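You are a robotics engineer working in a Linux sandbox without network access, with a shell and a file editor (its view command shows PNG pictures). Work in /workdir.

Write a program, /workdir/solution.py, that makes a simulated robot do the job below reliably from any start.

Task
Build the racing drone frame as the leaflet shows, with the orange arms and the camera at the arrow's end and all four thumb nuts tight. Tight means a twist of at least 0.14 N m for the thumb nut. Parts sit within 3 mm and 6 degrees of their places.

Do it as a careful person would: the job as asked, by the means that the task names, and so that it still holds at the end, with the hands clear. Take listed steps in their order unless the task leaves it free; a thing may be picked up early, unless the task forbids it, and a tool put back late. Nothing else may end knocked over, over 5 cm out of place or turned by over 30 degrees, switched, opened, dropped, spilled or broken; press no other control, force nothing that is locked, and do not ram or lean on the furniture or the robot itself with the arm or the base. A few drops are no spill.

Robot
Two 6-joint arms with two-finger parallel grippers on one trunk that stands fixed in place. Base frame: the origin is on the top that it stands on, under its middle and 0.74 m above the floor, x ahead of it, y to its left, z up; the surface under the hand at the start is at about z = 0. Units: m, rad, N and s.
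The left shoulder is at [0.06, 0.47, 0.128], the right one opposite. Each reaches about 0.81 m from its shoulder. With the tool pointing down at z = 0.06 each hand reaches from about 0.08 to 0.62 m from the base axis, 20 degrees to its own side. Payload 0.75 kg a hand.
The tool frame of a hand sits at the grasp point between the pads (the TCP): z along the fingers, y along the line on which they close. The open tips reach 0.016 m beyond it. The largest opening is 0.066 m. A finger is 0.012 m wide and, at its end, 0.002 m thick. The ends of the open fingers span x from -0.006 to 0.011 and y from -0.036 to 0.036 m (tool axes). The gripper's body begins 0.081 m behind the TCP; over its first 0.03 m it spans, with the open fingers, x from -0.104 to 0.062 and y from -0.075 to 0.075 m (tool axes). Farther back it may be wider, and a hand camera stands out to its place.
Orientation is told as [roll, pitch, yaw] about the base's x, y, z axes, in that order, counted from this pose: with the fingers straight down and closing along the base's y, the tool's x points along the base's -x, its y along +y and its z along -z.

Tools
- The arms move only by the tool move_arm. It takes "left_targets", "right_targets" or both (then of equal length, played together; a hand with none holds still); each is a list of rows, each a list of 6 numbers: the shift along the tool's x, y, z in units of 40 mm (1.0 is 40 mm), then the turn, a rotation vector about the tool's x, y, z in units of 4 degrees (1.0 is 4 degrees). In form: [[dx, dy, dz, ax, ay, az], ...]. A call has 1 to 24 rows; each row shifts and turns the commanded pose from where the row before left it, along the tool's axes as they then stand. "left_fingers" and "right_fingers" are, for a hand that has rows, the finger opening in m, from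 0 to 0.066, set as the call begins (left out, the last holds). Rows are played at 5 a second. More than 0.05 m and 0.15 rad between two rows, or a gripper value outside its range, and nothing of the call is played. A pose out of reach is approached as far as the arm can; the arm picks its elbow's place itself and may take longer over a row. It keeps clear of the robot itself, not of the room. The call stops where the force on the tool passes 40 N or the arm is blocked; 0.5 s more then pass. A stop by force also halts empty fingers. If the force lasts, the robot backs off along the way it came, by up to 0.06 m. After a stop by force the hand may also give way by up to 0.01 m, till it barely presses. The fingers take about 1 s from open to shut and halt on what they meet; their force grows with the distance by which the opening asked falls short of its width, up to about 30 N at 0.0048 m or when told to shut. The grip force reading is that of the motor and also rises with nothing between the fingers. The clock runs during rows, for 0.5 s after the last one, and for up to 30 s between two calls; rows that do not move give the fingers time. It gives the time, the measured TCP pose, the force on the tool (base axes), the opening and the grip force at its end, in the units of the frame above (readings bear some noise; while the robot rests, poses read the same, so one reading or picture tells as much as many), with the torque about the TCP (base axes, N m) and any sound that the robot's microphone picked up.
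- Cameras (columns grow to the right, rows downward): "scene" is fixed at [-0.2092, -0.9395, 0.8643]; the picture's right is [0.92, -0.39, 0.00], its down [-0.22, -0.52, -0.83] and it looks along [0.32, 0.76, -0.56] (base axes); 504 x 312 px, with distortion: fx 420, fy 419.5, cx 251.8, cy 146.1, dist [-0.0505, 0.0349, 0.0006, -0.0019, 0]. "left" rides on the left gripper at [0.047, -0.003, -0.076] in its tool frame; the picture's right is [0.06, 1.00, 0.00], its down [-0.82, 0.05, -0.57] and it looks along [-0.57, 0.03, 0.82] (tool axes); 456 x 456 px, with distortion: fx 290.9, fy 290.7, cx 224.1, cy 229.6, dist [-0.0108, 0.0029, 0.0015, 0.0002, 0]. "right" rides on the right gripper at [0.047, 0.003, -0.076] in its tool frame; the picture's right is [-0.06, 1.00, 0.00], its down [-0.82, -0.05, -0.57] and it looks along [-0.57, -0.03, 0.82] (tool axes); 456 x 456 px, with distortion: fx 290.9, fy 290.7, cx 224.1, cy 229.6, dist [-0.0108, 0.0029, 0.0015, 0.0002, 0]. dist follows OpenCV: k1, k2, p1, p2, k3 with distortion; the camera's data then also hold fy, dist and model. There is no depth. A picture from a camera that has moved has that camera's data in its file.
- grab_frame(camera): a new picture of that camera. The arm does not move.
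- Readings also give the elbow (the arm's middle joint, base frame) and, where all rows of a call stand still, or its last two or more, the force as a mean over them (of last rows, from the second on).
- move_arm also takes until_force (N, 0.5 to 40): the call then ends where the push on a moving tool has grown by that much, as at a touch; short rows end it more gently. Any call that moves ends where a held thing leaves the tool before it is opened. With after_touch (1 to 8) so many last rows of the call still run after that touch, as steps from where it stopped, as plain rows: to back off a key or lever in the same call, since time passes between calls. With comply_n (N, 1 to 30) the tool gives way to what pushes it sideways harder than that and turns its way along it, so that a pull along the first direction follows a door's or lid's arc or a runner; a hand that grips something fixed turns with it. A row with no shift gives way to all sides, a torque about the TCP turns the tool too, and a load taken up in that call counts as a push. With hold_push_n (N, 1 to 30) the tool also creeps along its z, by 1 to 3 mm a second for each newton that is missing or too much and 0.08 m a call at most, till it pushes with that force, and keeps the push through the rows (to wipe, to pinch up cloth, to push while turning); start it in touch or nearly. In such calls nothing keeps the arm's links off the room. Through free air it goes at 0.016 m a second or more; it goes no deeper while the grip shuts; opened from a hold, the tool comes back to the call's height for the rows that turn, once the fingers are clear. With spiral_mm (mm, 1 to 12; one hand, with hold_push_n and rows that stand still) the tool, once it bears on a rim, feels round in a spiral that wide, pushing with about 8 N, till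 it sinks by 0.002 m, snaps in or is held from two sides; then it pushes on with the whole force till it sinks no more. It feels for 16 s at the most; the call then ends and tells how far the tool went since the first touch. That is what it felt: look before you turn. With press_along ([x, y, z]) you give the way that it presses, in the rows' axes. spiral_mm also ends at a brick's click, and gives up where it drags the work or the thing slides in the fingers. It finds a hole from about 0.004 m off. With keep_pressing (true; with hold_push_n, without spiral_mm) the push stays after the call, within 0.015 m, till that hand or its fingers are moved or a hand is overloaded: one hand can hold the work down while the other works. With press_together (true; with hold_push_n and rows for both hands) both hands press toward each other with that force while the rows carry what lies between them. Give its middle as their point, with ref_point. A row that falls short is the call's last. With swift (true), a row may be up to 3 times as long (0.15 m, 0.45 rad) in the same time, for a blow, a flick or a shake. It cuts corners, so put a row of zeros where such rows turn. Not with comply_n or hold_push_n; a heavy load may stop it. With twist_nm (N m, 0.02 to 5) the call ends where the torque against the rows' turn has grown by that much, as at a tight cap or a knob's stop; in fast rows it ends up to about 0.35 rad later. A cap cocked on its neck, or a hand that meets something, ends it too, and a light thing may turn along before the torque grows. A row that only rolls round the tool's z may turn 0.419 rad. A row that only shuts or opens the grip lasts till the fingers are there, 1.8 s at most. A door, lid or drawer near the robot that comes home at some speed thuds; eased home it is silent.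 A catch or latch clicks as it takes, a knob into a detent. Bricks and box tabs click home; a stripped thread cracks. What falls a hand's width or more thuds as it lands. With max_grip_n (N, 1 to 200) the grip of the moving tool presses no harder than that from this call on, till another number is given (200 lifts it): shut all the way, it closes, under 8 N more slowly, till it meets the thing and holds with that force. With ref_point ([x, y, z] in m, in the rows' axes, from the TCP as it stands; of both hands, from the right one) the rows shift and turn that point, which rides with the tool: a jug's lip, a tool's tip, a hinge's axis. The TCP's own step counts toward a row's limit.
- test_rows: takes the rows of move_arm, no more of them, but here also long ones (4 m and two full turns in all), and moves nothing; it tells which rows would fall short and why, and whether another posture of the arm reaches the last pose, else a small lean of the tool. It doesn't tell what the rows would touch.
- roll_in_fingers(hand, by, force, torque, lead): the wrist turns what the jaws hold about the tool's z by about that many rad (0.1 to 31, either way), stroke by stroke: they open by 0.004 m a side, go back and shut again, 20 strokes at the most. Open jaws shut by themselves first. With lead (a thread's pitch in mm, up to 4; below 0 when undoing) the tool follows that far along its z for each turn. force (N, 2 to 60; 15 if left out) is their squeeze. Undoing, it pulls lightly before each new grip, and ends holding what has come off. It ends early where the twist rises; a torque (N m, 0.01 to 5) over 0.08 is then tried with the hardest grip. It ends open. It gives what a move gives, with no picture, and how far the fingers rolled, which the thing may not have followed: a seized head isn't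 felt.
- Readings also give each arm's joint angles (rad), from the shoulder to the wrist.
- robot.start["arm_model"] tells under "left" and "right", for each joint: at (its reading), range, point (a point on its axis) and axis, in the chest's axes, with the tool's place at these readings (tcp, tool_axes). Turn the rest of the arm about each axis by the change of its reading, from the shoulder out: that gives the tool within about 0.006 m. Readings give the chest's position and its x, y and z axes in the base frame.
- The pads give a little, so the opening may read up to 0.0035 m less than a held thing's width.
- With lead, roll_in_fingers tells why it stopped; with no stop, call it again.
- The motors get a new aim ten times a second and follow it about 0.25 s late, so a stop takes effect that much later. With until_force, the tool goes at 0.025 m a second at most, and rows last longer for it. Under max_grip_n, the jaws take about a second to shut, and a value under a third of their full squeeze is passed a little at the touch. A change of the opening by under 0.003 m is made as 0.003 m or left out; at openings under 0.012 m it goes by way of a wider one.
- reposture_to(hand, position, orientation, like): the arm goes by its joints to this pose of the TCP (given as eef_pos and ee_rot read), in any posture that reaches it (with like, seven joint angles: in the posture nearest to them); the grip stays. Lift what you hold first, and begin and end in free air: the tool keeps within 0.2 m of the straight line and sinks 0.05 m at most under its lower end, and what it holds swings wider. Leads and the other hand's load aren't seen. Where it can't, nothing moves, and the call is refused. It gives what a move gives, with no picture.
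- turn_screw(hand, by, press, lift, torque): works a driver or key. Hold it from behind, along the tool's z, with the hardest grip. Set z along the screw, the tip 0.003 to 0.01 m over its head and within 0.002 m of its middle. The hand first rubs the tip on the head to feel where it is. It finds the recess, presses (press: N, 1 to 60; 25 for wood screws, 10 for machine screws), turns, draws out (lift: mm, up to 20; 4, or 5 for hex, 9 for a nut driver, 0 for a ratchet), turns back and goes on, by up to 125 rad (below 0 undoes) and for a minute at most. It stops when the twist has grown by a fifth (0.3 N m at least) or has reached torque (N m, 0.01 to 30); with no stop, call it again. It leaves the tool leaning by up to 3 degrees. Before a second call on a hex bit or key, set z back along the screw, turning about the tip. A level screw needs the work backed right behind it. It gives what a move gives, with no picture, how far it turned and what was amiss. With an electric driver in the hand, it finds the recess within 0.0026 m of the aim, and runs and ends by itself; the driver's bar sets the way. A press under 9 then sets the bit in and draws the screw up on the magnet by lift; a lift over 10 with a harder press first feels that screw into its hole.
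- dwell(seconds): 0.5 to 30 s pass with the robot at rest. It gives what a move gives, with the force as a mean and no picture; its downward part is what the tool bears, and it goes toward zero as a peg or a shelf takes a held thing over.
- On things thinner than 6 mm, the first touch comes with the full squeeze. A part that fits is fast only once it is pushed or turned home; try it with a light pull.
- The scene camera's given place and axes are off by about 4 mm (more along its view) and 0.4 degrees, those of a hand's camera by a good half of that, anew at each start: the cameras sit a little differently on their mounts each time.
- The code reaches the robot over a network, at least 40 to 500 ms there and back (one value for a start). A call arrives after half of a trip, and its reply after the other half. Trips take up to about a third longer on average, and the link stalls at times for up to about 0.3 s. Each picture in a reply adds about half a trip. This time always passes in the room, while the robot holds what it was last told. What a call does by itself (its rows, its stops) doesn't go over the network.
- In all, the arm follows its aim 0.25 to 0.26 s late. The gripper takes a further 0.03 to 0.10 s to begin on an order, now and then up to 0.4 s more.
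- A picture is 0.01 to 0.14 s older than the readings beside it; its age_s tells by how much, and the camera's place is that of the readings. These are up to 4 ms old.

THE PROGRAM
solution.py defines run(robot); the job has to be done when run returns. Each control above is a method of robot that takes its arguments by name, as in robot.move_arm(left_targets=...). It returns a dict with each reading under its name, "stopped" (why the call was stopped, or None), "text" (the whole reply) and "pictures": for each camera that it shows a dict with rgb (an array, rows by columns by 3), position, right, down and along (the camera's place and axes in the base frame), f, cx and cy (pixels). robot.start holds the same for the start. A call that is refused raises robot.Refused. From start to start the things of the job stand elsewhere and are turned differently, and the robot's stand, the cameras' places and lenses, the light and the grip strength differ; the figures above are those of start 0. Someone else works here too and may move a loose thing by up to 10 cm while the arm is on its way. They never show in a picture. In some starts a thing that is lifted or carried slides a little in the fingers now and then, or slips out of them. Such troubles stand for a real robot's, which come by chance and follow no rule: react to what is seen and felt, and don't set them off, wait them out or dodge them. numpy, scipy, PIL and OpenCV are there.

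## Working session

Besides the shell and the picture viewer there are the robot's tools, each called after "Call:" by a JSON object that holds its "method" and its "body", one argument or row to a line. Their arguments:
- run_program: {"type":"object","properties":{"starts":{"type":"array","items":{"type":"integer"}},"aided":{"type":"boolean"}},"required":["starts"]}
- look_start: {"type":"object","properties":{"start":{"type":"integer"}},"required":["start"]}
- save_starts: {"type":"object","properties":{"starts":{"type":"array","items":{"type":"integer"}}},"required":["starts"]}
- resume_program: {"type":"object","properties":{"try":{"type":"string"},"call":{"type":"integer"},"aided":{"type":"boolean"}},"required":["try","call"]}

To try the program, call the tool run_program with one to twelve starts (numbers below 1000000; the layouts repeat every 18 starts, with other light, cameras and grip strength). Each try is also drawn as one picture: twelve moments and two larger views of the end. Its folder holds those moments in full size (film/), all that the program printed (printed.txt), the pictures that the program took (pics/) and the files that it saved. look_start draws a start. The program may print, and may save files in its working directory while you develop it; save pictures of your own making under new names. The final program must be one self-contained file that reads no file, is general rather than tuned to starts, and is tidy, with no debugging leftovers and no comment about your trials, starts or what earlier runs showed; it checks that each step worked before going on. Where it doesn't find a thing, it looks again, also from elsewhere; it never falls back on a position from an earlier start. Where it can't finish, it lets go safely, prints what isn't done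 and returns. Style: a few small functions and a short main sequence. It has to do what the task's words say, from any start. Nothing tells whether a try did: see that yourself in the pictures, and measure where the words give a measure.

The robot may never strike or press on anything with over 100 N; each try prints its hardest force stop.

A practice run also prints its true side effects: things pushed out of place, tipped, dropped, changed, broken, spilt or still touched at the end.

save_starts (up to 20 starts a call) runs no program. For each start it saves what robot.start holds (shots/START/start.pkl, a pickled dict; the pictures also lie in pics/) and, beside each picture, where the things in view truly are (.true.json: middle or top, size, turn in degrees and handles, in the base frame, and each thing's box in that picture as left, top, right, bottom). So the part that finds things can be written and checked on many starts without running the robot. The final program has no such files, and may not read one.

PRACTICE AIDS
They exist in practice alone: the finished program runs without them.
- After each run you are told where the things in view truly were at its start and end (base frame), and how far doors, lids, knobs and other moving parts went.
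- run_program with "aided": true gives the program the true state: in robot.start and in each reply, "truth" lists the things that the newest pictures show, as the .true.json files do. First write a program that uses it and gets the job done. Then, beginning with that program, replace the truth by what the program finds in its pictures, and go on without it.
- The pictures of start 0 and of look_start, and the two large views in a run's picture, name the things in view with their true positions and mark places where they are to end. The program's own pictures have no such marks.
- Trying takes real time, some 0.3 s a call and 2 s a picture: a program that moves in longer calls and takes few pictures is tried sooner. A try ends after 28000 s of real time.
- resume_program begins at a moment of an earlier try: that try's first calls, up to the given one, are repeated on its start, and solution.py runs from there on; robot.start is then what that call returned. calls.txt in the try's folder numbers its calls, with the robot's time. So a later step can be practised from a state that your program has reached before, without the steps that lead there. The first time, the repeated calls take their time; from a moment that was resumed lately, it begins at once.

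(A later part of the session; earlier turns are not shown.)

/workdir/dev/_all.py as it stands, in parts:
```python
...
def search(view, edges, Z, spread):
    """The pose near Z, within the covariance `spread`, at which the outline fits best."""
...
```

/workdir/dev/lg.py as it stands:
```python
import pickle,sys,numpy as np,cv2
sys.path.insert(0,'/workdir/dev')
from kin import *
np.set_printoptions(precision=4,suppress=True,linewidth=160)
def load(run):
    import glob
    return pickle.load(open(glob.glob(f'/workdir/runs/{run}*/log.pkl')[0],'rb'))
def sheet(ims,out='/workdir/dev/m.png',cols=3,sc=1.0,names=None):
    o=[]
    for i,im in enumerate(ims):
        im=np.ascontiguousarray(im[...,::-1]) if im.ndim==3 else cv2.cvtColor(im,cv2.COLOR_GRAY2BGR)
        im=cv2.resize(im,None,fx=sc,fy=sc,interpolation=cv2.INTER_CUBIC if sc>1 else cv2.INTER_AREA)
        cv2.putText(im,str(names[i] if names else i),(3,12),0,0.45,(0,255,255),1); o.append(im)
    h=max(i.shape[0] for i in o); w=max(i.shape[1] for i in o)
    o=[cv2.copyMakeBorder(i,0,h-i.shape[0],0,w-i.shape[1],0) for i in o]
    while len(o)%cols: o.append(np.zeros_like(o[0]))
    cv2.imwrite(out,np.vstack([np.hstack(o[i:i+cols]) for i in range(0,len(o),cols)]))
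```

Call:
{"method": "run_program", "body": {
  "starts": [141,142,143,144,145,146,147,148,149,150,151,156],
  "aided": true
}}

```text
start 141: the program ran to its end; ended at 1798 s after 1128 calls; force stops 0; side effects: none; picture: runs/029_start141/film.png
truly, at the start (base frame, m): bottom plate middle [0.236, 0.065, 0.025], turned -15.0 degrees; motor arm middle [0.189, 0.231, 0.021], turned 126.0 degrees; motor arm middle [0.315, 0.237, 0.021], turned -112.0 degrees; motor arm middle [0.391, 0.243, 0.021], turned -83.0 degrees; motor arm middle [0.455, 0.27, 0.021], turned 89.0 degrees; camera deck middle [0.413, -0.101, 0.011], turned 15.0 degrees; top plate middle [0.127, -0.198, 0.008], turned 12.0 degrees; spacer middle [0.601, -0.216, 0.012], turned 114.0 degrees; spacer middle [0.306, -0.073, 0.012], turned -147.0 degrees; spacer middle [0.426, 0.098, 0.012], turned 149.0 degrees; spacer middle [0.396, -0.204, 0.012], turned 103.0 degrees; thumb nut middle [0.29, -0.133, 0.007], turned -98.0 degrees; thumb nut middle [0.285, -0.266, 0.007], turned -60.0 degrees; thumb nut middle [0.354, -0.215, 0.007], turned -77.0 degrees; thumb nut middle [0.305, -0.195, 0.007], turned -86.0 degrees; push-on propeller middle [0.361, -0.385, 0.008], turned -98.0 degrees
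truly, at the end (base frame, m): bottom plate middle [0.21, -0.006, 0.025], turned -16.0 degrees; motor arm middle [0.145, -0.03, 0.023], turned -150.0 degrees; motor arm middle [0.254, -0.059, 0.023], turned -58.0 degrees; motor arm middle [0.175, 0.078, 0.023], turned 120.0 degrees; motor arm middle [0.283, 0.048, 0.023], turned 30.0 degrees; camera deck middle [0.212, 0.0, 0.024], turned -16.0 degrees; top plate middle [0.213, 0.009, 0.048], turned -16.0 degrees; spacer middle [0.253, 0.032, 0.028], turned -106.0 degrees; spacer middle [0.192, 0.048, 0.028], turned -60.0 degrees; thumb nut middle [0.253, 0.031, 0.049], turned -173.0 degrees; thumb nut middle [0.236, -0.03, 0.049], turned 157.0 degrees; thumb nut middle [0.192, 0.049, 0.049], turned -76.0 degrees; thumb nut middle [0.175, -0.013, 0.049], turned -76.0 degrees; propeller duct middle [0.286, -0.5, 0.013], turned -90.0 degrees; push-on propeller middle [0.245, -0.385, 0.008], turned -84.0 degrees; push-on propeller middle [0.303, -0.385, 0.008], turned -95.0 degrees
Trying again: the spacer is not where it should be.
Trying again: the spacer seems to lie where no hand can take it.
Trying again: the spacer seems to lie where no hand can take it.
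Trying again: the spacer seems to lie where no hand can take it.
Trying again: the spacer seems to lie where no hand can take it.
The frame is built and its four thumb nuts are tight.
calls 1128 pics 255 real 3420 cpu 310

start 142: the program ran to its end; ended at 1747 s after 1086 calls; force stops 0; side effects: none; picture: runs/029_start142/film.png
truly, at the start (base frame, m): bottom plate middle [0.445, -0.218, 0.025], turned 157.0 degrees; motor arm middle [0.19, 0.146, 0.021], turned 116.0 degrees; motor arm middle [0.319, 0.255, 0.021], turned -105.0 degrees; motor arm middle [0.39, 0.252, 0.021], turned -90.0 degrees; motor arm middle [0.455, 0.22, 0.021], turned 78.0 degrees; camera deck middle [0.401, -0.036, 0.011], turned -37.0 degrees; top plate middle [0.211, -0.02, 0.008], turned -60.0 degrees; spacer middle [0.176, -0.418, 0.012], turned -36.0 degrees; spacer middle [0.316, -0.14, 0.012], turned 153.0 degrees; spacer middle [0.468, -0.361, 0.012], turned 93.0 degrees; spacer middle [0.14, -0.256, 0.012], turned 77.0 degrees; thumb nut middle [0.079, -0.214, 0.007], turned -154.0 degrees; thumb nut middle [0.293, -0.329, 0.007], turned -129.0 degrees; thumb nut middle [0.329, -0.186, 0.007], turned -129.0 degrees; thumb nut middle [0.306, -0.282, 0.007], turned -104.0 degrees; video antenna middle [0.48, -0.435, 0.023], turned -90.0 degrees
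truly, at the end (base frame, m): bottom plate middle [0.222, 0.006, 0.025], turned 83.0 degrees; motor arm middle [0.256, -0.054, 0.023], turned -51.0 degrees; motor arm middle [0.268, 0.058, 0.023], turned 39.0 degrees; motor arm middle [0.144, -0.041, 0.023], turned -141.0 degrees; motor arm middle [0.157, 0.07, 0.023], turned 129.0 degrees; camera deck middle [0.216, 0.007, 0.024], turned 84.0 degrees; top plate middle [0.206, 0.007, 0.048], turned -6.0 degrees; spacer middle [0.179, 0.043, 0.028], turned 82.0 degrees; spacer middle [0.242, 0.036, 0.028], turned -10.0 degrees; thumb nut middle [0.242, 0.036, 0.049], turned 57.0 degrees; thumb nut middle [0.235, -0.028, 0.049], turned 105.0 degrees; thumb nut middle [0.178, 0.043, 0.049], turned -174.0 degrees; thumb nut middle [0.171, -0.02, 0.049], turned -78.0 degrees; push-on propeller middle [0.245, -0.435, 0.008], turned -84.0 degrees; push-on propeller middle [0.303, -0.435, 0.008], turned -95.0 degrees; propeller duct middle [0.286, -0.55, 0.013], turned -90.0 degrees
Trying again: the spacer is not where it should be.
Trying again: the spacer seems to lie where no hand can take it.
The frame is built and its four thumb nuts are tight.
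calls 1086 pics 240 real 3255 cpu 274

start 143: the program ran to its end; ended at 1661 s after 1122 calls; force stops 0; side effects: none; picture: runs/029_start143/film.png
truly, at the start (base frame, m): bottom plate middle [0.333, 0.083, 0.025], turned 122.0 degrees; motor arm middle [0.189, 0.222, 0.021], turned 79.0 degrees; motor arm middle [0.276, 0.236, 0.021], turned -106.0 degrees; motor arm middle [0.368, 0.289, 0.021], turned -103.0 degrees; motor arm middle [0.483, 0.268, 0.021], turned 96.0 degrees; camera deck middle [0.47, 0.111, 0.011], turned 177.0 degrees; top plate middle [0.247, -0.125, 0.008], turned -137.0 degrees; spacer middle [0.485, -0.009, 0.012], turned -10.0 degrees; spacer middle [0.436, -0.103, 0.012], turned -87.0 degrees; spacer middle [0.288, -0.244, 0.012], turned -105.0 degrees; spacer middle [0.279, -0.012, 0.012], turned -137.0 degrees; thumb nut middle [0.118, -0.188, 0.007], turned -104.0 degrees; thumb nut middle [0.44, -0.176, 0.007], turned -91.0 degrees; thumb nut middle [0.427, -0.269, 0.007], turned -88.0 degrees; thumb nut middle [0.369, -0.122, 0.007], turned 13.0 degrees; racing frame leaflet middle [0.63, -0.008, 0.133], turned -90.0 degrees
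truly, at the end (base frame, m): bottom plate middle [0.23, 0.014, 0.025], turned 83.0 degrees; motor arm middle [0.263, -0.046, 0.023], turned -51.0 degrees; motor arm middle [0.276, 0.066, 0.023], turned 39.0 degrees; motor arm middle [0.152, -0.033, 0.023], turned -141.0 degrees; motor arm middle [0.166, 0.079, 0.023], turned 128.0 degrees; camera deck middle [0.223, 0.015, 0.024], turned 83.0 degrees; top plate middle [0.214, 0.016, 0.048], turned -6.0 degrees; spacer middle [0.187, 0.052, 0.028], turned 45.0 degrees; spacer middle [0.242, -0.019, 0.028], turned 110.0 degrees; spacer middle [0.25, 0.044, 0.028], turned -107.0 degrees; spacer middle [0.179, -0.012, 0.028], turned 130.0 degrees; thumb nut middle [0.25, 0.044, 0.049], turned -179.0 degrees; thumb nut middle [0.186, 0.052, 0.049], turned 4.0 degrees; thumb nut middle [0.242, -0.019, 0.049], turned 41.0 degrees; thumb nut middle [0.179, -0.012, 0.049], turned 34.0 degrees; propeller duct middle [0.286, -0.5, 0.013], turned -90.0 degrees
Trying again: stopped in row 4 (left hand): the held thing left the tool; the commanded pose is now the measured one.
The frame is built and its four thumb nuts are tight.
calls 1122 pics 242 real 3189 cpu 273

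start 144: the program ran to its end; ended at 1437 s after 1060 calls; force stops 0; side effects: none; picture: runs/029_start144/film.png
truly, at the start (base frame, m): bottom plate middle [0.113, 0.211, 0.025], turned -11.0 degrees; motor arm middle [0.209, 0.285, 0.021], turned 86.0 degrees; motor arm middle [0.282, 0.319, 0.021], turned -92.0 degrees; motor arm middle [0.336, 0.325, 0.021], turned -95.0 degrees; motor arm middle [0.395, 0.321, 0.021], turned 92.0 degrees; camera deck middle [0.33, 0.119, 0.011], turned 147.0 degrees; top plate middle [0.176, 0.032, 0.008], turned 46.0 degrees; spacer middle [0.372, -0.208, 0.012], turned 68.0 degrees; spacer middle [0.11, -0.155, 0.012], turned 154.0 degrees; spacer middle [0.16, -0.132, 0.012], turned 109.0 degrees; thumb nut middle [0.155, -0.167, 0.007], turned -90.0 degrees; thumb nut middle [0.329, -0.207, 0.007], turned -123.0 degrees; thumb nut middle [0.329, -0.25, 0.007], turned -89.0 degrees; thumb nut middle [0.4, -0.165, 0.007], turned -113.0 degrees; racing frame leaflet middle [0.604, 0.063, 0.133], turned -92.0 degrees; push-on propeller middle [0.303, -0.385, 0.008], turned -95.0 degrees
truly, at the end (base frame, m): bottom plate middle [0.216, -0.001, 0.025], turned -15.0 degrees; motor arm middle [0.152, -0.026, 0.023], turned -149.0 degrees; motor arm middle [0.26, -0.055, 0.023], turned -59.0 degrees; motor arm middle [0.182, 0.083, 0.023], turned 120.0 degrees; motor arm middle [0.289, 0.054, 0.023], turned 32.0 degrees; camera deck middle [0.218, 0.006, 0.024], turned -16.0 degrees; top plate middle [0.22, 0.014, 0.048], turned -15.0 degrees; spacer middle [0.26, 0.037, 0.028], turned 165.0 degrees; spacer middle [0.198, 0.053, 0.028], turned -60.0 degrees; thumb nut middle [0.243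, -0.025, 0.049], turned 88.0 degrees; thumb nut middle [0.198, 0.053, 0.049], turned -36.0 degrees; thumb nut middle [0.181, -0.008, 0.049], turned 15.0 degrees; thumb nut middle [0.26, 0.036, 0.049], turned -119.0 degrees; propeller duct middle [0.286, -0.5, 0.013], turned -90.0 degrees; push-on propeller middle [0.245, -0.385, 0.008], turned -84.0 degrees; push-on propeller middle [0.303, -0.385, 0.008], turned -95.0 degrees
The frame is built and its four thumb nuts are tight.
calls 1060 pics 232 real 3041 cpu 269

start 145: the program ran to its end; ended at 1508 s after 1120 calls; force stops 0; side effects: none; picture: runs/029_start145/film.png
truly, at the start (base frame, m): bottom plate middle [0.351, 0.052, 0.025], turned 106.0 degrees; motor arm middle [0.127, 0.271, 0.021], turned 104.0 degrees; motor arm middle [0.243, 0.266, 0.021], turned -75.0 degrees; motor arm middle [0.337, 0.27, 0.021], turned -108.0 degrees; motor arm middle [0.416, 0.331, 0.021], turned 90.0 degrees; camera deck middle [0.374, -0.121, 0.011], turned -55.0 degrees; top plate middle [0.119, 0.078, 0.008], turned -107.0 degrees; spacer middle [0.204, -0.029, 0.012], turned 34.0 degrees; spacer middle [0.143, -0.054, 0.012], turned 11.0 degrees; spacer middle [0.231, 0.102, 0.012], turned -12.0 degrees; spacer middle [0.208, -0.111, 0.012], turned -121.0 degrees; thumb nut middle [0.133, -0.242, 0.007], turned 37.0 degrees; thumb nut middle [0.22, -0.17, 0.007], turned -106.0 degrees; thumb nut middle [0.268, -0.235, 0.007], turned -66.0 degrees; thumb nut middle [0.33, -0.228, 0.007], turned -70.0 degrees; racing frame leaflet middle [0.546, 0.186, 0.133], turned -90.0 degrees
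truly, at the end (base frame, m): bottom plate middle [0.237, 0.012, 0.025], turned 85.0 degrees; motor arm middle [0.272, -0.047, 0.023], turned -49.0 degrees; motor arm middle [0.281, 0.064, 0.023], turned 39.0 degrees; motor arm middle [0.16, -0.037, 0.023], turned -140.0 degrees; motor arm middle [0.17, 0.074, 0.023], turned 131.0 degrees; camera deck middle [0.23, 0.013, 0.024], turned 85.0 degrees; top plate middle [0.221, 0.014, 0.048], turned 85.0 degrees; spacer middle [0.255, 0.043, 0.028], turned -144.0 degrees; thumb nut middle [0.255, 0.043, 0.049], turned 15.0 degrees; thumb nut middle [0.186, -0.015, 0.049], turned -66.0 degrees; thumb nut middle [0.25, -0.021, 0.049], turned -145.0 degrees; thumb nut middle [0.191, 0.048, 0.049], turned -102.0 degrees; propeller duct middle [0.236, -0.45, 0.013], turned -90.0 degrees; propeller duct middle [0.364, -0.45, 0.013], turned -90.0 degrees; push-on propeller middle [0.253, -0.335, 0.008], turned -95.0 degrees; push-on propeller middle [0.195, -0.335, 0.008], turned -84.0 degrees
Trying again: the spacer is not where it should be.
Trying again: stopped in row 1 (left hand): the held thing left the tool; the commanded pose is now the measured one.
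The frame is built and its four thumb nuts are tight.
calls 1120 pics 246 real 3094 cpu 296

start 146: the program ran to its end; ended at 1482 s after 1082 calls; force stops 0; side effects: none; picture: runs/029_start146/film.png
truly, at the start (base frame, m): bottom plate middle [0.312, 0.039, 0.025], turned -80.0 degrees; motor arm middle [0.156, 0.245, 0.021], turned 79.0 degrees; motor arm middle [0.267, 0.177, 0.021], turned -70.0 degrees; motor arm middle [0.348, 0.221, 0.021], turned -85.0 degrees; motor arm middle [0.431, 0.23, 0.021], turned 85.0 degrees; camera deck middle [0.312, -0.088, 0.011], turned 81.0 degrees; top plate middle [0.169, -0.092, 0.008], turned 90.0 degrees; spacer middle [0.098, -0.088, 0.012], turned -154.0 degrees; spacer middle [0.262, -0.272, 0.012], turned -128.0 degrees; spacer middle [0.289, -0.183, 0.012], turned 26.0 degrees; spacer middle [0.403, -0.055, 0.012], turned -128.0 degrees; thumb nut middle [0.318, -0.273, 0.007], turned -83.0 degrees; thumb nut middle [0.205, -0.27, 0.007], turned -75.0 degrees; thumb nut middle [0.362, -0.185, 0.007], turned -93.0 degrees; thumb nut middle [0.474, -0.228, 0.007], turned -97.0 degrees; racing frame leaflet middle [0.576, 0.015, 0.133], turned -90.0 degrees
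truly, at the end (base frame, m): bottom plate middle [0.217, 0.024, 0.025], turned -101.0 degrees; motor arm middle [0.166, -0.023, 0.023], turned -146.0 degrees; motor arm middle [0.188, 0.087, 0.023], turned 125.0 degrees; motor arm middle [0.299, 0.065, 0.023], turned 34.0 degrees; motor arm middle [0.277, -0.045, 0.023], turned -55.0 degrees; camera deck middle [0.224, 0.023, 0.024], turned -102.0 degrees; top plate middle [0.232, 0.021, 0.048], turned 169.0 degrees; spacer middle [0.208, 0.059, 0.028], turned -2.0 degrees; spacer middle [0.27, 0.046, 0.028], turned -153.0 degrees; thumb nut middle [0.208, 0.059, 0.049], turned 4.0 degrees; thumb nut middle [0.195, -0.004, 0.049], turned -56.0 degrees; thumb nut middle [0.27, 0.046, 0.049], turned -94.0 degrees; thumb nut middle [0.258, -0.017, 0.049], turned -32.0 degrees; push-on propeller middle [0.253, -0.435, 0.008], turned -95.0 degrees; propeller duct middle [0.236, -0.55, 0.013], turned -90.0 degrees; push-on propeller middle [0.195, -0.435, 0.008], turned -84.0 degrees
Trying again: the spacer is not where it should be.
The frame is built and its four thumb nuts are tight.
calls 1082 pics 236 real 3007 cpu 274

start 147: the program ran to its end; ended at 2204 s after 1269 calls; force stops 0; side effects: none; picture: runs/029_start147/film.png
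truly, at the start (base frame, m): bottom plate middle [0.366, 0.285, 0.025], turned -103.0 degrees; motor arm middle [0.153, 0.32, 0.021], turned 93.0 degrees; motor arm middle [0.282, 0.429, 0.021], turned -93.0 degrees; motor arm middle [0.357, 0.422, 0.021], turned -95.0 degrees; motor arm middle [0.417, 0.477, 0.021], turned 93.0 degrees; camera deck middle [0.248, 0.164, 0.011], turned 95.0 degrees; top plate middle [0.4, 0.12, 0.008], turned 140.0 degrees; spacer middle [0.225, 0.017, 0.012], turned 144.0 degrees; spacer middle [0.275, -0.141, 0.012], turned -39.0 degrees; spacer middle [0.111, 0.077, 0.012], turned -76.0 degrees; spacer middle [0.142, -0.043, 0.012], turned -72.0 degrees; thumb nut middle [0.227, -0.057, 0.007], turned -79.0 degrees; thumb nut middle [0.346, -0.154, 0.007], turned -89.0 degrees; thumb nut middle [0.469, -0.027, 0.007], turned -107.0 degrees; thumb nut middle [0.36, 0.023, 0.007], turned -97.0 degrees; ducted drone frame middle [0.365, -0.535, 0.016], turned -90.0 degrees
truly, at the end (base frame, m): bottom plate middle [0.188, -0.005, 0.025], turned -91.0 degrees; motor arm middle [0.15, 0.053, 0.023], turned 134.0 degrees; motor arm middle [0.147, -0.06, 0.023], turned -136.0 degrees; motor arm middle [0.261, 0.051, 0.023], turned 45.0 degrees; motor arm middle [0.259, -0.062, 0.023], turned -46.0 degrees; camera deck middle [0.195, -0.005, 0.024], turned -90.0 degrees; top plate middle [0.204, -0.005, 0.048], turned 89.0 degrees; spacer middle [0.237, 0.027, 0.028], turned -62.0 degrees; spacer middle [0.235, -0.037, 0.028], turned -114.0 degrees; thumb nut middle [0.173, 0.028, 0.049], turned -97.0 degrees; thumb nut middle [0.172, -0.036, 0.049], turned -30.0 degrees; thumb nut middle [0.236, -0.037, 0.049], turned -126.0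 degrees; thumb nut middle [0.237, 0.027, 0.049], turned -150.0 degrees; propeller duct middle [0.286, -0.35, 0.013], turned -90.0 degrees; ducted drone frame middle [0.365, -0.535, 0.016], turned -90.0 degrees; propeller duct middle [0.414, -0.35, 0.013], turned -90.0 degrees
Trying again: the spacer is not where it should be.
Trying again: the white arm is not where it should be.
Trying again: stopped in row 6 (left hand): the held thing left the tool; the commanded pose is now the measured one.
Trying again: the orange arm is not where it should be.
Trying again: stopped in row 1 (left hand): the held thing left the tool; the commanded pose is now the measured one.
The frame is built and its four thumb nuts are tight.
calls 1269 pics 285 real 3742 cpu 461

start 148: the program ran to its end; ended at 1489 s after 1115 calls; force stops 0; side effects: none; picture: runs/029_start148/film.png
truly, at the start (base frame, m): bottom plate middle [0.261, 0.053, 0.025], turned -145.0 degrees; motor arm middle [0.184, 0.238, 0.021], turned 81.0 degrees; motor arm middle [0.325, 0.251, 0.021], turned -99.0 degrees; motor arm middle [0.395, 0.234, 0.021], turned -90.0 degrees; motor arm middle [0.473, 0.217, 0.021], turned 70.0 degrees; camera deck middle [0.425, 0.025, 0.011], turned -136.0 degrees; top plate middle [0.192, -0.127, 0.008], turned 15.0 degrees; spacer middle [0.289, -0.078, 0.012], turned -125.0 degrees; spacer middle [0.36, -0.127, 0.012], turned -174.0 degrees; spacer middle [0.593, -0.289, 0.012], turned -46.0 degrees; thumb nut middle [0.163, -0.304, 0.007], turned 136.0 degrees; thumb nut middle [0.242, -0.291, 0.007], turned -69.0 degrees; thumb nut middle [0.373, -0.296, 0.007], turned -87.0 degrees; thumb nut middle [0.388, -0.254, 0.007],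 turned -110.0 degrees; push-on propeller middle [0.361, -0.435, 0.008], turned -98.0 degrees; racing frame leaflet middle [0.626, 0.015, 0.133], turned -90.0 degrees
truly, at the end (base frame, m): bottom plate middle [0.201, 0.021, 0.025], turned 166.0 degrees; motor arm middle [0.157, 0.074, 0.023], turned 121.0 degrees; motor arm middle [0.265, 0.047, 0.023], turned 32.0 degrees; motor arm middle [0.238, -0.062, 0.023], turned -58.0 degrees; motor arm middle [0.129, -0.034, 0.023], turned -149.0 degrees; camera deck middle [0.199, 0.015, 0.024], turned 166.0 degrees; top plate middle [0.197, 0.006, 0.048], turned -104.0 degrees; spacer middle [0.235, 0.029, 0.028], turned 33.0 degrees; spacer middle [0.173, 0.045, 0.028], turned -165.0 degrees; thumb nut middle [0.158, -0.017, 0.049], turned -108.0 degrees; thumb nut middle [0.174, 0.045, 0.049], turned -50.0 degrees; thumb nut middle [0.236, 0.029, 0.049], turned -166.0 degrees; thumb nut middle [0.22, -0.033, 0.049], turned 88.0 degrees; push-on propeller middle [0.245, -0.435, 0.008], turned -84.0 degrees; push-on propeller middle [0.303, -0.435, 0.008], turned -95.0 degrees; propeller duct middle [0.286, -0.55, 0.013], turned -90.0 degrees
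Trying again: the fingers do not get to their place.
The frame is built and its four thumb nuts are tight.
calls 1115 pics 236 real 3104 cpu 271

start 149: the program ran to its end; ended at 1548 s after 1114 calls; force stops 0; side effects: none; picture: runs/029_start149/film.png
truly, at the start (base frame, m): bottom plate middle [0.284, 0.022, 0.025], turned 83.0 degrees; motor arm middle [0.133, 0.198, 0.021], turned 113.0 degrees; motor arm middle [0.225, 0.205, 0.021], turned -102.0 degrees; motor arm middle [0.318, 0.258, 0.021], turned -83.0 degrees; motor arm middle [0.394, 0.159, 0.021], turned 99.0 degrees; camera deck middle [0.228, -0.128, 0.011], turned -116.0 degrees; top plate middle [0.043, -0.235, 0.008], turned 0.0 degrees; spacer middle [0.343, -0.186, 0.012], turned 76.0 degrees; spacer middle [0.39, -0.127, 0.012], turned -71.0 degrees; spacer middle [0.115, -0.15, 0.012], turned 62.0 degrees; thumb nut middle [0.315, -0.261, 0.007], turned -112.0 degrees; thumb nut middle [0.164, -0.268, 0.007], turned -112.0 degrees; thumb nut middle [0.227, -0.227, 0.007], turned -98.0 degrees; thumb nut middle [0.36, -0.235, 0.007], turned -130.0 degrees; racing frame leaflet middle [0.535, 0.032, 0.133], turned -89.0 degrees; push-on propeller middle [0.311, -0.435, 0.008], turned -98.0 degrees
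truly, at the end (base frame, m): bottom plate middle [0.238, 0.018, 0.025], turned 76.0 degrees; motor arm middle [0.262, -0.046, 0.023], turned -59.0 degrees; motor arm middle [0.29, 0.062, 0.023], turned 30.0 degrees; motor arm middle [0.154, -0.018, 0.023], turned -150.0 degrees; motor arm middle [0.181, 0.09, 0.023], turned 121.0 degrees; camera deck middle [0.231, 0.02, 0.024], turned 76.0 degrees; top plate middle [0.222, 0.022, 0.048], turned 76.0 degrees; spacer middle [0.199, 0.061, 0.028], turned -131.0 degrees; thumb nut middle [0.183, -0.001, 0.049], turned 36.0 degrees; thumb nut middle [0.261, 0.045, 0.049], turned -164.0 degrees; thumb nut middle [0.245, -0.017, 0.049], turned 169.0 degrees; thumb nut middle [0.199, 0.061, 0.049], turned -84.0 degrees; push-on propeller middle [0.253, -0.435, 0.008], turned -95.0 degrees; push-on propeller middle [0.195, -0.435, 0.008], turned -84.0 degrees; push-on propeller middle [0.311, -0.435, 0.008], turned -98.0 degrees; propeller duct middle [0.236, -0.55, 0.013], turned -90.0 degrees
Trying again: the fingers do not get to their place.
The frame is built and its four thumb nuts are tight.
calls 1114 pics 238 real 3214 cpu 268

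start 150: the program ran to its end; ended at 1596 s after 1077 calls; force stops 0; side effects: none; picture: runs/029_start150/film.png
truly, at the start (base frame, m): bottom plate middle [0.373, 0.173, 0.025], turned 14.0 degrees; motor arm middle [0.226, 0.241, 0.021], turned 72.0 degrees; motor arm middle [0.317, 0.365, 0.021], turned -74.0 degrees; motor arm middle [0.397, 0.377, 0.021], turned -100.0 degrees; motor arm middle [0.469, 0.336, 0.021], turned 77.0 degrees; camera deck middle [0.415, -0.065, 0.011], turned -7.0 degrees; top plate middle [0.191, 0.014, 0.008], turned 41.0 degrees; spacer middle [0.308, -0.157, 0.012], turned -19.0 degrees; spacer middle [0.3, 0.001, 0.012], turned 83.0 degrees; spacer middle [0.491, -0.032, 0.012], turned -21.0 degrees; spacer middle [0.371, -0.22, 0.012], turned 160.0 degrees; thumb nut middle [0.269, -0.192, 0.007], turned 46.0 degrees; thumb nut middle [0.326, -0.202, 0.007], turned -82.0 degrees; thumb nut middle [0.489, -0.165, 0.007], turned -117.0 degrees; thumb nut middle [0.317, -0.081, 0.007], turned -51.0 degrees; racing frame leaflet middle [0.629, 0.13, 0.133], turned -89.0 degrees
truly, at the end (base frame, m): bottom plate middle [0.205, -0.018, 0.025], turned -5.0 degrees; motor arm middle [0.145, -0.053, 0.023], turned -140.0 degrees; motor arm middle [0.258, -0.062, 0.023], turned -49.0 degrees; motor arm middle [0.154, 0.058, 0.023], turned 131.0 degrees; motor arm middle [0.267, 0.049, 0.023], turned 41.0 degrees; camera deck middle [0.205, -0.011, 0.024], turned -5.0 degrees; top plate middle [0.206, -0.002, 0.048], turned 85.0 degrees; spacer middle [0.177, 0.033, 0.028], turned 173.0 degrees; spacer middle [0.241, 0.027, 0.028], turned 174.0 degrees; thumb nut middle [0.235, -0.037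, 0.049], turned -59.0 degrees; thumb nut middle [0.172, -0.031, 0.049], turned 18.0 degrees; thumb nut middle [0.241, 0.027, 0.049], turned 71.0 degrees; thumb nut middle [0.177, 0.033, 0.049], turned -151.0 degrees; propeller duct middle [0.286, -0.45, 0.013], turned -90.0 degrees; push-on propeller middle [0.245, -0.335, 0.008], turned -84.0 degrees; push-on propeller middle [0.303, -0.335, 0.008], turned -95.0 degrees
The frame is built and its four thumb nuts are tight.
calls 1077 pics 235 real 3137 cpu 272

start 151: the program ran to its end; ended at 1489 s after 1093 calls; force stops 1, the hardest at 40 N; side effects: none; picture: runs/029_start151/film.png
truly, at the start (base frame, m): bottom plate middle [0.155, 0.257, 0.025], turned 89.0 degrees; motor arm middle [0.261, 0.386, 0.021], turned 88.0 degrees; motor arm middle [0.332, 0.396, 0.021], turned -95.0 degrees; motor arm middle [0.395, 0.483, 0.021], turned -81.0 degrees; motor arm middle [0.431, 0.342, 0.021], turned 117.0 degrees; camera deck middle [0.368, 0.049, 0.011], turned -119.0 degrees; top plate middle [0.295, 0.197, 0.008], turned -66.0 degrees; spacer middle [0.411, -0.083, 0.012], turned -161.0 degrees; spacer middle [0.407, 0.198, 0.012], turned 142.0 degrees; thumb nut middle [0.152, -0.039, 0.007], turned -95.0 degrees; thumb nut middle [0.26, -0.136, 0.007], turned -69.0 degrees; thumb nut middle [0.244, -0.094, 0.007], turned -75.0 degrees; thumb nut middle [0.375, -0.082, 0.007], turned 6.0 degrees; ducted drone frame middle [0.365, -0.535, 0.016], turned -90.0 degrees; propeller duct middle [0.414, -0.35, 0.013], turned -90.0 degrees; propeller duct middle [0.286, -0.35, 0.013], turned -90.0 degrees
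truly, at the end (base frame, m): bottom plate middle [0.205, -0.007, 0.025], turned 91.0 degrees; motor arm middle [0.243, 0.05, 0.023], turned 47.0 degrees; motor arm middle [0.131, 0.047, 0.023], turned 137.0 degrees; camera deck middle [0.198, -0.008, 0.024], turned 91.0 degrees; top plate middle [0.189, -0.008, 0.048], turned 91.0 degrees; spacer middle [0.22, 0.024, 0.028], turned 124.0 degrees; spacer middle [0.158, -0.04, 0.028], turned -109.0 degrees; thumb nut middle [0.22, 0.025, 0.049], turned 176.0 degrees; thumb nut middle [0.222, -0.039, 0.049], turned 151.0 degrees; thumb nut middle [0.156, 0.023, 0.049], turned -8.0 degrees; thumb nut middle [0.158, -0.041, 0.049], turned 39.0 degrees; propeller duct middle [0.286, -0.35, 0.013], turned -90.0 degrees; ducted drone frame middle [0.365, -0.535, 0.016], turned -90.0 degrees; propeller duct middle [0.414, -0.35, 0.013], turned -90.0 degrees; push-on propeller middle [0.245, -0.235, 0.008], turned -84.0 degrees; push-on propeller middle [0.303, -0.235, 0.008], turned -95.0 degrees
The frame is built and its four thumb nuts are tight.
calls 1093 pics 234 real 3011 cpu 284

start 156: the program ran to its end; ended at 1587 s after 1129 calls; force stops 0; side effects: none; picture: runs/029_start156/film.png
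truly, at the start (base frame, m): bottom plate middle [0.307, 0.092, 0.025], turned 35.0 degrees; motor arm middle [0.135, 0.289, 0.021], turned 119.0 degrees; motor arm middle [0.237, 0.332, 0.021], turned -84.0 degrees; motor arm middle [0.339, 0.339, 0.021], turned -89.0 degrees; motor arm middle [0.411, 0.32, 0.021], turned 81.0 degrees; camera deck middle [0.299, -0.095, 0.011], turned -92.0 degrees; top plate middle [0.175, -0.035, 0.008], turned 9.0 degrees; spacer middle [0.434, 0.15, 0.012], turned 58.0 degrees; spacer middle [0.417, -0.053, 0.012], turned 119.0 degrees; spacer middle [0.516, -0.314, 0.012], turned -137.0 degrees; spacer middle [0.212, -0.143, 0.012], turned -28.0 degrees; thumb nut middle [0.288, -0.309, 0.007], turned 8.0 degrees; thumb nut middle [0.165, -0.276, 0.007], turned -133.0 degrees; thumb nut middle [0.281, -0.203, 0.007], turned -116.0 degrees; thumb nut middle [0.376, -0.183, 0.007], turned 122.0 degrees; racing frame leaflet middle [0.562, 0.049, 0.133], turned -89.0 degrees
truly, at the end (base frame, m): bottom plate middle [0.213, -0.003, 0.025], turned -8.0 degrees; motor arm middle [0.151, -0.035, 0.023], turned -144.0 degrees; motor arm middle [0.262, -0.051, 0.023], turned -53.0 degrees; motor arm middle [0.167, 0.076, 0.023], turned 127.0 degrees; motor arm middle [0.278, 0.061, 0.023], turned 38.0 degrees; camera deck middle [0.213, 0.004, 0.024], turned -9.0 degrees; top plate middle [0.215, 0.013, 0.048], turned 172.0 degrees; spacer middle [0.188, 0.049, 0.028], turned 3.0 degrees; thumb nut middle [0.179, -0.014, 0.049], turned 145.0 degrees; thumb nut middle [0.242, -0.024, 0.049], turned 161.0 degrees; thumb nut middle [0.188, 0.049, 0.049], turned -163.0 degrees; thumb nut middle [0.251, 0.039, 0.049], turned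 25.0 degrees; propeller duct middle [0.236, -0.5, 0.013], turned -90.0 degrees; push-on propeller middle [0.253, -0.385, 0.008], turned -95.0 degrees; propeller duct middle [0.364, -0.5, 0.013], turned -90.0 degrees; push-on propeller middle [0.311, -0.385, 0.008], turned -98.0 degrees
Trying again: the spacer is not where it should be.
Trying again: the spacer is not where it should be.
The frame is built and its four thumb nuts are tight.
calls 1129 pics 256 real 3156 cpu 298
```

```bash
cd /workdir; for r in 141 142 156; do echo == $r; grep -n "!\|seek\|park\|STOP\|> pick.*spacer" runs/029_start$r/events.txt | grep -v "! fit_part\|! pick\|! place" | cut -d: -f2- | cut -c1-175 | head -32; done
```

```text
== 141
  26 > park  [spacer#7]
  26 > pick  plan(spacer#7 right at (310.4 -75.1 0.1|-0.00 -0.00 -0.00) grasp (0.0 0.0 27.0|0.00 3.14 0.00) goal (320.0 0.0 0.0|0.00 0.00 0.00))
  90 > park  [orange arm#1]
 245 > pick  plan(spacer#9 right at (401.6 -204.7 0.0|-0.00 0.00 -0.00) grasp (0.0 0.0 27.0|0.00 3.14 0.00) goal (253.5 -16.2 16.4|-0.00 -0.00 -0.75))
 274 > pick  plan(spacer#7 left at (320.1 2.3 -0.0|-0.00 -0.00 -0.00) grasp (0.0 0.0 27.0|0.00 3.14 0.00) goal (190.0 -18.6 16.4|-0.00 -0.00 -2.31))
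 305 > pick  plan(spacer#8 left at (430.6 98.6 -0.0|-0.00 -0.00 -0.00) grasp (0.0 0.0 27.0|0.00 3.14 0.00) goal (186.7 45.8 16.2|-0.00 0.00 2.40))
 340 > pick  plan(spacer#6 left at (430.3 98.7 -0.0|-0.00 -0.00 -0.00) grasp (0.0 0.0 27.0|0.00 3.14 0.00) goal (250.2 49.3 16.1|-0.00 0.00 0.84))
 347 seek left (379.2 97.2 192.9|-0.00 -2.88 0.01) lost: [spacer#6] found: []
 349 seek left (381.1 99.0 186.5|2.11 -2.06 0.28) lost: [spacer#6] found: []
 352 seek left (380.0 102.0 196.1|-2.11 -2.07 -0.28) lost: [spacer#6] found: []
 354 seek left (362.3 176.5 243.7|-1.00 -2.71 -0.13) lost: [spacer#6] found: []
 356 seek left (359.4 180.2 249.1|0.99 -2.71 0.13) lost: [spacer#6] found: []
 358 seek left (380.0 271.7 252.8|-2.26 -1.92 -0.30) lost: [spacer#6] found: []
 360 seek left (378.2 269.8 251.1|-0.52 -2.84 -0.05) lost: [spacer#6] found: []
 362 seek left (179.3 65.6 255.0|1.89 -2.26 0.27) lost: [spacer#6] found: []
 364 seek left (201.8 237.0 249.8|0.50 -2.84 0.08) lost: [spacer#6] found: []
 366 seek left (200.5 240.1 252.0|2.27 -1.90 0.31) lost: [spacer#6] found: []
 369 seek right (358.1 -178.7 256.3|0.99 -2.73 0.13) lost: [spacer#6] found: []
 371 seek right (359.4 -178.6 246.9|-0.98 -2.72 -0.11) lost: [] found: [[spacer#6 (599.6 -214.1 6.0|0.16 1.56 -0.16) 0.978]]
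 371 > park  [spacer#6]
 371 ! park the spacer seems to lie where no hand can take it
 373 seek right (379.7 -212.0 192.5|-0.01 -2.89 -0.01) lost: [] found: [[spacer#6 (599.6 -215.0 6.0|0.03 1.57 -0.03) 0.978]]
 373 > park  [spacer#6]
 373 ! park the spacer seems to lie where no hand can take it
 375 seek right (379.8 -215.0 189.6|-0.01 -2.88 -0.00) lost: [] found: [[spacer#6 (598.7 -215.0 6.0|0.02 1.57 -0.02) 0.978]]
 375 > park  [spacer#6]
 375 ! park the spacer seems to lie where no hand can take it
 377 seek right (380.2 -215.1 189.6|0.00 -2.88 -0.00) lost: [] found: [[spacer#6 (598.6 -215.2 6.0|0.00 1.57 -0.00) 0.978]]
 377 > park  [spacer#6]
 377 ! park the spacer seems to lie where no hand can take it
 379 seek right (380.1 -215.8 188.4|0.00 -2.88 0.01) lost: [] found: [[spacer#6 (604.3 -215.1 0.0|-0.00 -0.00 0.00) 0.985]]
 379 > park  [spacer#6]
== 142
  26 > park  [top plate#10]
  93 > park  [orange arm#2]
 234 > pick  plan(spacer#7 right at (137.8 -256.5 0.0|-0.00 -0.00 0.00) grasp (0.0 0.0 27.0|0.00 3.14 0.00) goal (233.4 33.0 16.6|-0.00 0.00 0.81))
 266 > pick  plan(spacer#8 right at (312.5 -138.5 -0.1|-0.00 -0.00 0.00) grasp (0.0 0.0 27.0|0.00 3.14 0.00) goal (235.9 -30.3 16.7|-0.00 -0.00 -1.15))
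 296 > pick  plan(spacer#6 right at (465.8 -358.1 -0.0|0.00 -0.00 0.00) grasp (0.0 0.0 27.0|0.00 3.14 0.00) goal (172.0 -31.2 16.6|0.00 -0.00 -2.32))
 304 seek right (380.1 -357.7 188.4|-0.00 -2.88 0.00) lost: [] found: [[spacer#6 (516.8 -411.5 6.0|0.64 1.47 -0.64) 1.000]]
 304 > park  [spacer#6 spacer#9]
 304 > pick  plan(spacer#6 right at (516.8 -411.5 6.0|0.64 1.47 -0.64) grasp (-10.2 0.0 21.1|0.00 2.24 0.00) goal (395.0 -250.0 0.0|0.00 0.00 1.57))
 320 > pick  plan(spacer#6 right at (395.8 -248.3 -0.0|0.00 -0.00 1.57) grasp (0.0 0.0 27.0|0.00 3.14 0.00) goal (172.3 -31.2 16.6|0.00 -0.00 -2.32))
 347 > park  [spacer#9]
 367 ! park the spacer seems to lie where no hand can take it
 372 seek right (175.1 -415.7 193.1|0.02 -2.90 -0.03) lost: [] found: [[spacer#9 (177.0 -417.5 0.0|-0.00 0.00 0.00) 0.988]]
 372 > park  [spacer#9]
 373 > pick  plan(spacer#9 right at (177.0 -417.5 0.0|-0.00 0.00 0.00) grasp (6.8 0.0 31.1|-0.00 -2.59 -0.00) goal (220.0 -275.0 0.0|0.00 0.00 0.00))
 390 > pick  plan(spacer#9 right at (219.3 -275.1 0.0|-0.00 -0.00 0.00) grasp (0.0 0.0 27.0|0.00 3.14 0.00) goal (170.8 32.4 16.5|-0.00 0.00 2.39))
== 156
  26 > park  [camera deck#5 top plate#10]
  42 > park  [top plate#10]
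 106 > park  [orange arm#2]
 244 > pick  plan(spacer#9 right at (209.3 -144.1 0.0|-0.00 -0.00 0.00) grasp (0.0 0.0 27.0|0.00 3.14 0.00) goal (252.7 -19.2 16.6|-0.00 -0.00 -1.15))
 276 > pick  plan(spacer#7 right at (414.7 -54.3 0.0|0.00 -0.00 0.00) grasp (0.0 0.0 27.0|0.00 3.14 0.00) goal (188.8 -21.9 16.6|-0.00 0.00 -2.32))
 306 > pick  plan(spacer#6 left at (431.6 149.0 -0.0|-0.00 -0.00 0.00) grasp (0.0 0.0 27.0|0.00 3.14 0.00) goal (187.0 41.6 16.6|0.00 0.00 2.40))
 338 > pick  plan(spacer#8 left at (431.6 148.8 0.0|0.00 -0.00 -0.00) grasp (0.0 0.0 27.0|0.00 3.14 0.00) goal (250.4 44.2 16.5|0.00 -0.00 0.82))
 343 seek left (379.5 148.1 184.2|-0.00 -2.87 -0.01) lost: [spacer#8] found: []
 345 seek left (381.8 147.9 186.9|2.12 -2.06 0.27) lost: [spacer#8] found: []
 348 seek left (380.0 150.4 193.4|-2.11 -2.07 -0.28) lost: [spacer#8] found: []
 350 seek left (358.8 178.6 243.9|-1.00 -2.71 -0.14) lost: [spacer#8] found: []
 352 seek left (361.7 179.6 253.3|0.98 -2.73 0.14) lost: [spacer#8] found: []
 354 seek left (379.6 270.3 251.5|-2.26 -1.92 -0.30) lost: [spacer#8] found: []
 356 seek left (377.0 271.0 250.4|-0.51 -2.84 -0.06) lost: [spacer#8] found: []
 358 seek left (201.8 237.0 254.1|0.50 -2.85 0.08) lost: [spacer#8] found: []
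 360 seek left (200.1 240.6 253.2|2.27 -1.90 0.31) lost: [spacer#8] found: []
 362 seek left (183.0 60.2 250.5|1.90 -2.24 0.25) lost: [spacer#8] found: []
 365 seek right (176.3 -59.4 251.6|-1.89 -2.25 -0.26) lost: [spacer#8] found: []
 367 seek right (357.9 -177.2 249.2|0.99 -2.71 0.13) lost: [] found: [[spacer#8 (505.8 -313.1 6.0|0.50 1.51 -0.50) 0.841]]
 367 > park  [spacer#8]
 367 > pick  plan(spacer#8 right at (505.8 -313.1 6.0|0.50 1.51 -0.50) grasp (-10.2 0.0 21.1|0.00 2.24 0.00) goal (445.0 -250.0 0.0|0.00 0.00 2.36))
 369 ! park the spacer is not where it should be
 373 seek right (380.9 -328.3 189.7|0.00 -2.88 0.00) lost: [] found: [[spacer#8 (511.9 -316.5 0.0|0.00 -0.00 0.00) 0.915]]
 373 > pick  plan(spacer#8 right at (511.9 -316.5 0.0|0.00 -0.00 0.00) grasp (0.0 0.0 27.0|0.00 3.14 0.00) goal (249.9 44.2 16.7|0.00 -0.00 0.82))
```

```bash
cd /workdir; for r in 148 149; do echo == $r; grep -B7 -m1 "! " runs/029_start$r/events.txt | cut -c1-190; done; echo == 151;  grep -B7 -A6 "STOP" runs/029_start151/events.txt | cut -c1-190
```

```text
== 148
1024      see r white arm#3 0.787 moved -0.3 -0.5 0.7|0 1 0
1028      settle 3 0.703 [ 0.1  0.4 -0.6] [0.01 0.01 0.  ]
1029 > screw_down  left thumb nut#12 (264.4 -103.6 5.3|-0.00 -0.01 -1.01)
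1040 < idle_torque = 0.020
1040 > grip_nut  left thumb nut#12 -0.291
1043      see l thumb nut#12 0.966 moved 0.0 0.1 -0.1|-1 1 2
1045      settle 1 11.106 [-3.8 -5.5 -8.8] [ 0.01 -0.02  0.  ]
1045 ! grip_nut the fingers do not get to their place
== 149
 945      see r orange arm#2 0.917 moved -0.0 0.5 0.5|1 1 -0
 947      settle 1 1.434 [0.3 0.2 1.4] [-0.  0. -0.]
 948 > screw_down  left thumb nut#14 (289.3 -86.6 6.0|-0.00 -0.01 -1.04)
 959 < idle_torque = 0.028
 959 > grip_nut  left thumb nut#14 -0.209
 962      see l thumb nut#14 0.985 moved 0.1 0.1 0.2|-2 0 -10
 964      settle 1 10.058 [-1.9 -5.5 -8.2] [ 0.01 -0.02  0.01]
 964 ! grip_nut the fingers do not get to their place
== 151
 864      see r thumb nut#11 0.957 moved 0.1 -0.1 0.7|0 1 0
 864 > straighten  0
 864 < swing_of 0 = 0.075
 864 > grip_motor  left 0 -0.005 (79.2 0.0 28.0|-3.14 0.00 0.00)
 868      see l orange arm#1 0.904 moved -0.5 0.6 1.6|0 2 -6
 870      see l orange arm#1 0.818 moved 0.7 0.2 0.4|0 -1 -0
 872      settle 1 0.807 [-0.6 -0.4  0.3] [ 0. -0. -0.]
 873 STOP stopped in row 1 (left hand): the force on the tool passed its limit at 40 N (the readings are from after the stop); the commanded pose is now the mea
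 876      see l orange arm#1 0.906 moved 1.1 -1.6 1.1|-4 0 30
 876 < swing_of 0 = 0.058
 876 > grip_motor  left 0 -0.005 (79.2 0.0 28.0|-3.14 0.00 0.00)
 878      see l orange arm#1 0.883 moved 0.4 0.4 -0.0|2 -1 -1
 880      see l orange arm#1 0.870 moved 0.5 0.2 0.2|1 -1 -1
 883      settle 2 0.835 [-0.4  0.7  0.2] [-0. -0.  0.]
```

```bash
cd /workdir/dev; export OMP_NUM_THREADS=1 OPENBLAS_NUM_THREADS=1; cat > tx.py <<'EOF'
from lg import load
import sys,re,numpy as np
st,L=load(sys.argv[1])
for i in range(int(sys.argv[2])-1,int(sys.argv[3])):
    n,k,r=L[i]
    if n=='move_arm':
        s='left' if 'left_targets' in k else 'right'; m=re.search(r'out of reach.*',r['text'])
        print(i+1,s[0],np.round(np.array(r[s+'_eef_pos'])*1e3,1),r[s+'_force'],r[s+'_grip_width'],len(k[s+'_targets']),'q6 %.2f'%r[s+'_joint angles'][6],m.group(0)[50:150] if m else '')
    elif n=='test_rows': print(i+1,r['text'][:170])
EOF
python tx.py 029_start142 347 352; python tx.py 029_start142 373 373; echo; python tx.py 029_start148 1041 1045;  python tx.py 029_start149 960 964; echo; python tx.py 029_start151 869 875; python - <<'EOF'
from lg import load
import re,glob
for run in sorted(glob.glob('../runs/029*')+glob.glob('../runs/026*')):
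    st,L=load(run.split('/')[-1]); print(run[-12:],[(i+1,m.group(1)[:3],m.group(2)[-8:],m.group(3)) for i,(n,k,r) in enumerate(L) if n=='move_arm' for m in [re.search(r'(\w+) hand out of reach.*?\(row \d+: ([^;]*); short by ([0-9.]+)',r['text'])] if m][:9])
EOF
```

```text
348 right hand would fall short: row 16, 17 (row 16: the arm would meet the robot's body; short by 0.021 m and 0.0 rad; no clear posture reaches the last pose from here; it d
349 right hand would fall short: row 18, 19 (row 18: the arm would meet the robot's body; short by 0.02 m and 0.0 rad; another posture of the arm reaches the last pose)
350 right hand would fall short: row 16, 17 (row 16: the arm would meet the robot's body; short by 0.023 m and 0.0 rad; no clear posture reaches the last pose from here)
351 right hand would fall short: row 20, 21 (row 20: the arm would meet the robot's body; short by 0.022 m and 0.0 rad; another posture of the arm reaches the last pose)
352 right hand would fall short: row 19, 20 (row 19: the arm would meet the robot's body; short by 0.022 m and 0.0 rad; another posture of the arm reaches the last pose)
373 every row is in reach

1041 l [231.3  22.2 100.1] [-3.0, 12.4, -2.8] 0.0307 1 q6 -0.15 
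1042 l [231.3  21.4 100.4] [-0.4, 1.7, 2.9] 0.0307 2 q6 0.28 
1044 l [233.5  19.5  70. ] [2.9, -8.7, 14.0] 0.0307 1 q6 0.30 
1045 l [234.4  19.   70.3] [4.1, -16.7, 9.5] 0.0303 1 q6 0.29 
960 l [255.9  47.6 103.8] [-3.0, 3.8, 1.2] 0.0306 1 q6 -0.25 
961 l [256.1  47.7 103.7] [-2.4, 6.5, -1.5] 0.0306 2 q6 0.19 
963 l [261.9  51.9  71.1] [0.6, -5.7, 18.1] 0.0306 1 q6 0.21 
964 l [262.8  51.5  70.8] [-0.7, -4.7, 20.8] 0.0302 1 q6 0.21 

869 l [273.6  79.6  68. ] [1.9, -1.6, 4.7] 0.0495 1 q6 -1.40 
871 l [273.8  79.6  38.6] [0.1, -2.2, 3.7] 0.0495 1 q6 -1.40 
872 l [272.8  79.9  30.1] [0.7, -2.7, 4.5] 0.0495 1 q6 -1.40 
873 l [273.   80.5  29.6] [-1.5, 3.8, -0.2] 0.0265 1 q6 -1.40 
874 l [272.8  80.4  29.6] [-1.0, 0.8, -0.8] 0.0495 1 q6 -1.40 
875 l [270.7  79.   87.6] [-0.7, -0.1, -6.1] 0.0495 2 q6 -1.40 
026_start124 [(352, 'rig', "t's body", '0.007'), (353, 'rig', "t's body", '0.005'), (354, 'rig', "t's body", '0.004'), (355, 'rig', "t's body", '0.004'), (356, 'rig', "t's body", '0.005'), (383, 'rig', "t's body", '0.016'), (384, 'rig', "t's body", '0.007'), (385, 'rig', "t's body", '0.003'), (386, 'rig', "t's body", '0.003')]
026_start125 []
026_start131 []
026_start132 []
026_start133 []
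026_start134 []
026_start135 []
026_start136 []
026_start137 []
026_start138 []
026_start139 []
026_start140 []
029_start141 []
029_start142 []
029_start143 []
029_start144 []
029_start145 []
029_start146 []
029_start147 []
029_start148 []
029_start149 []
029_start150 []
029_start151 []
029_start156 []
```

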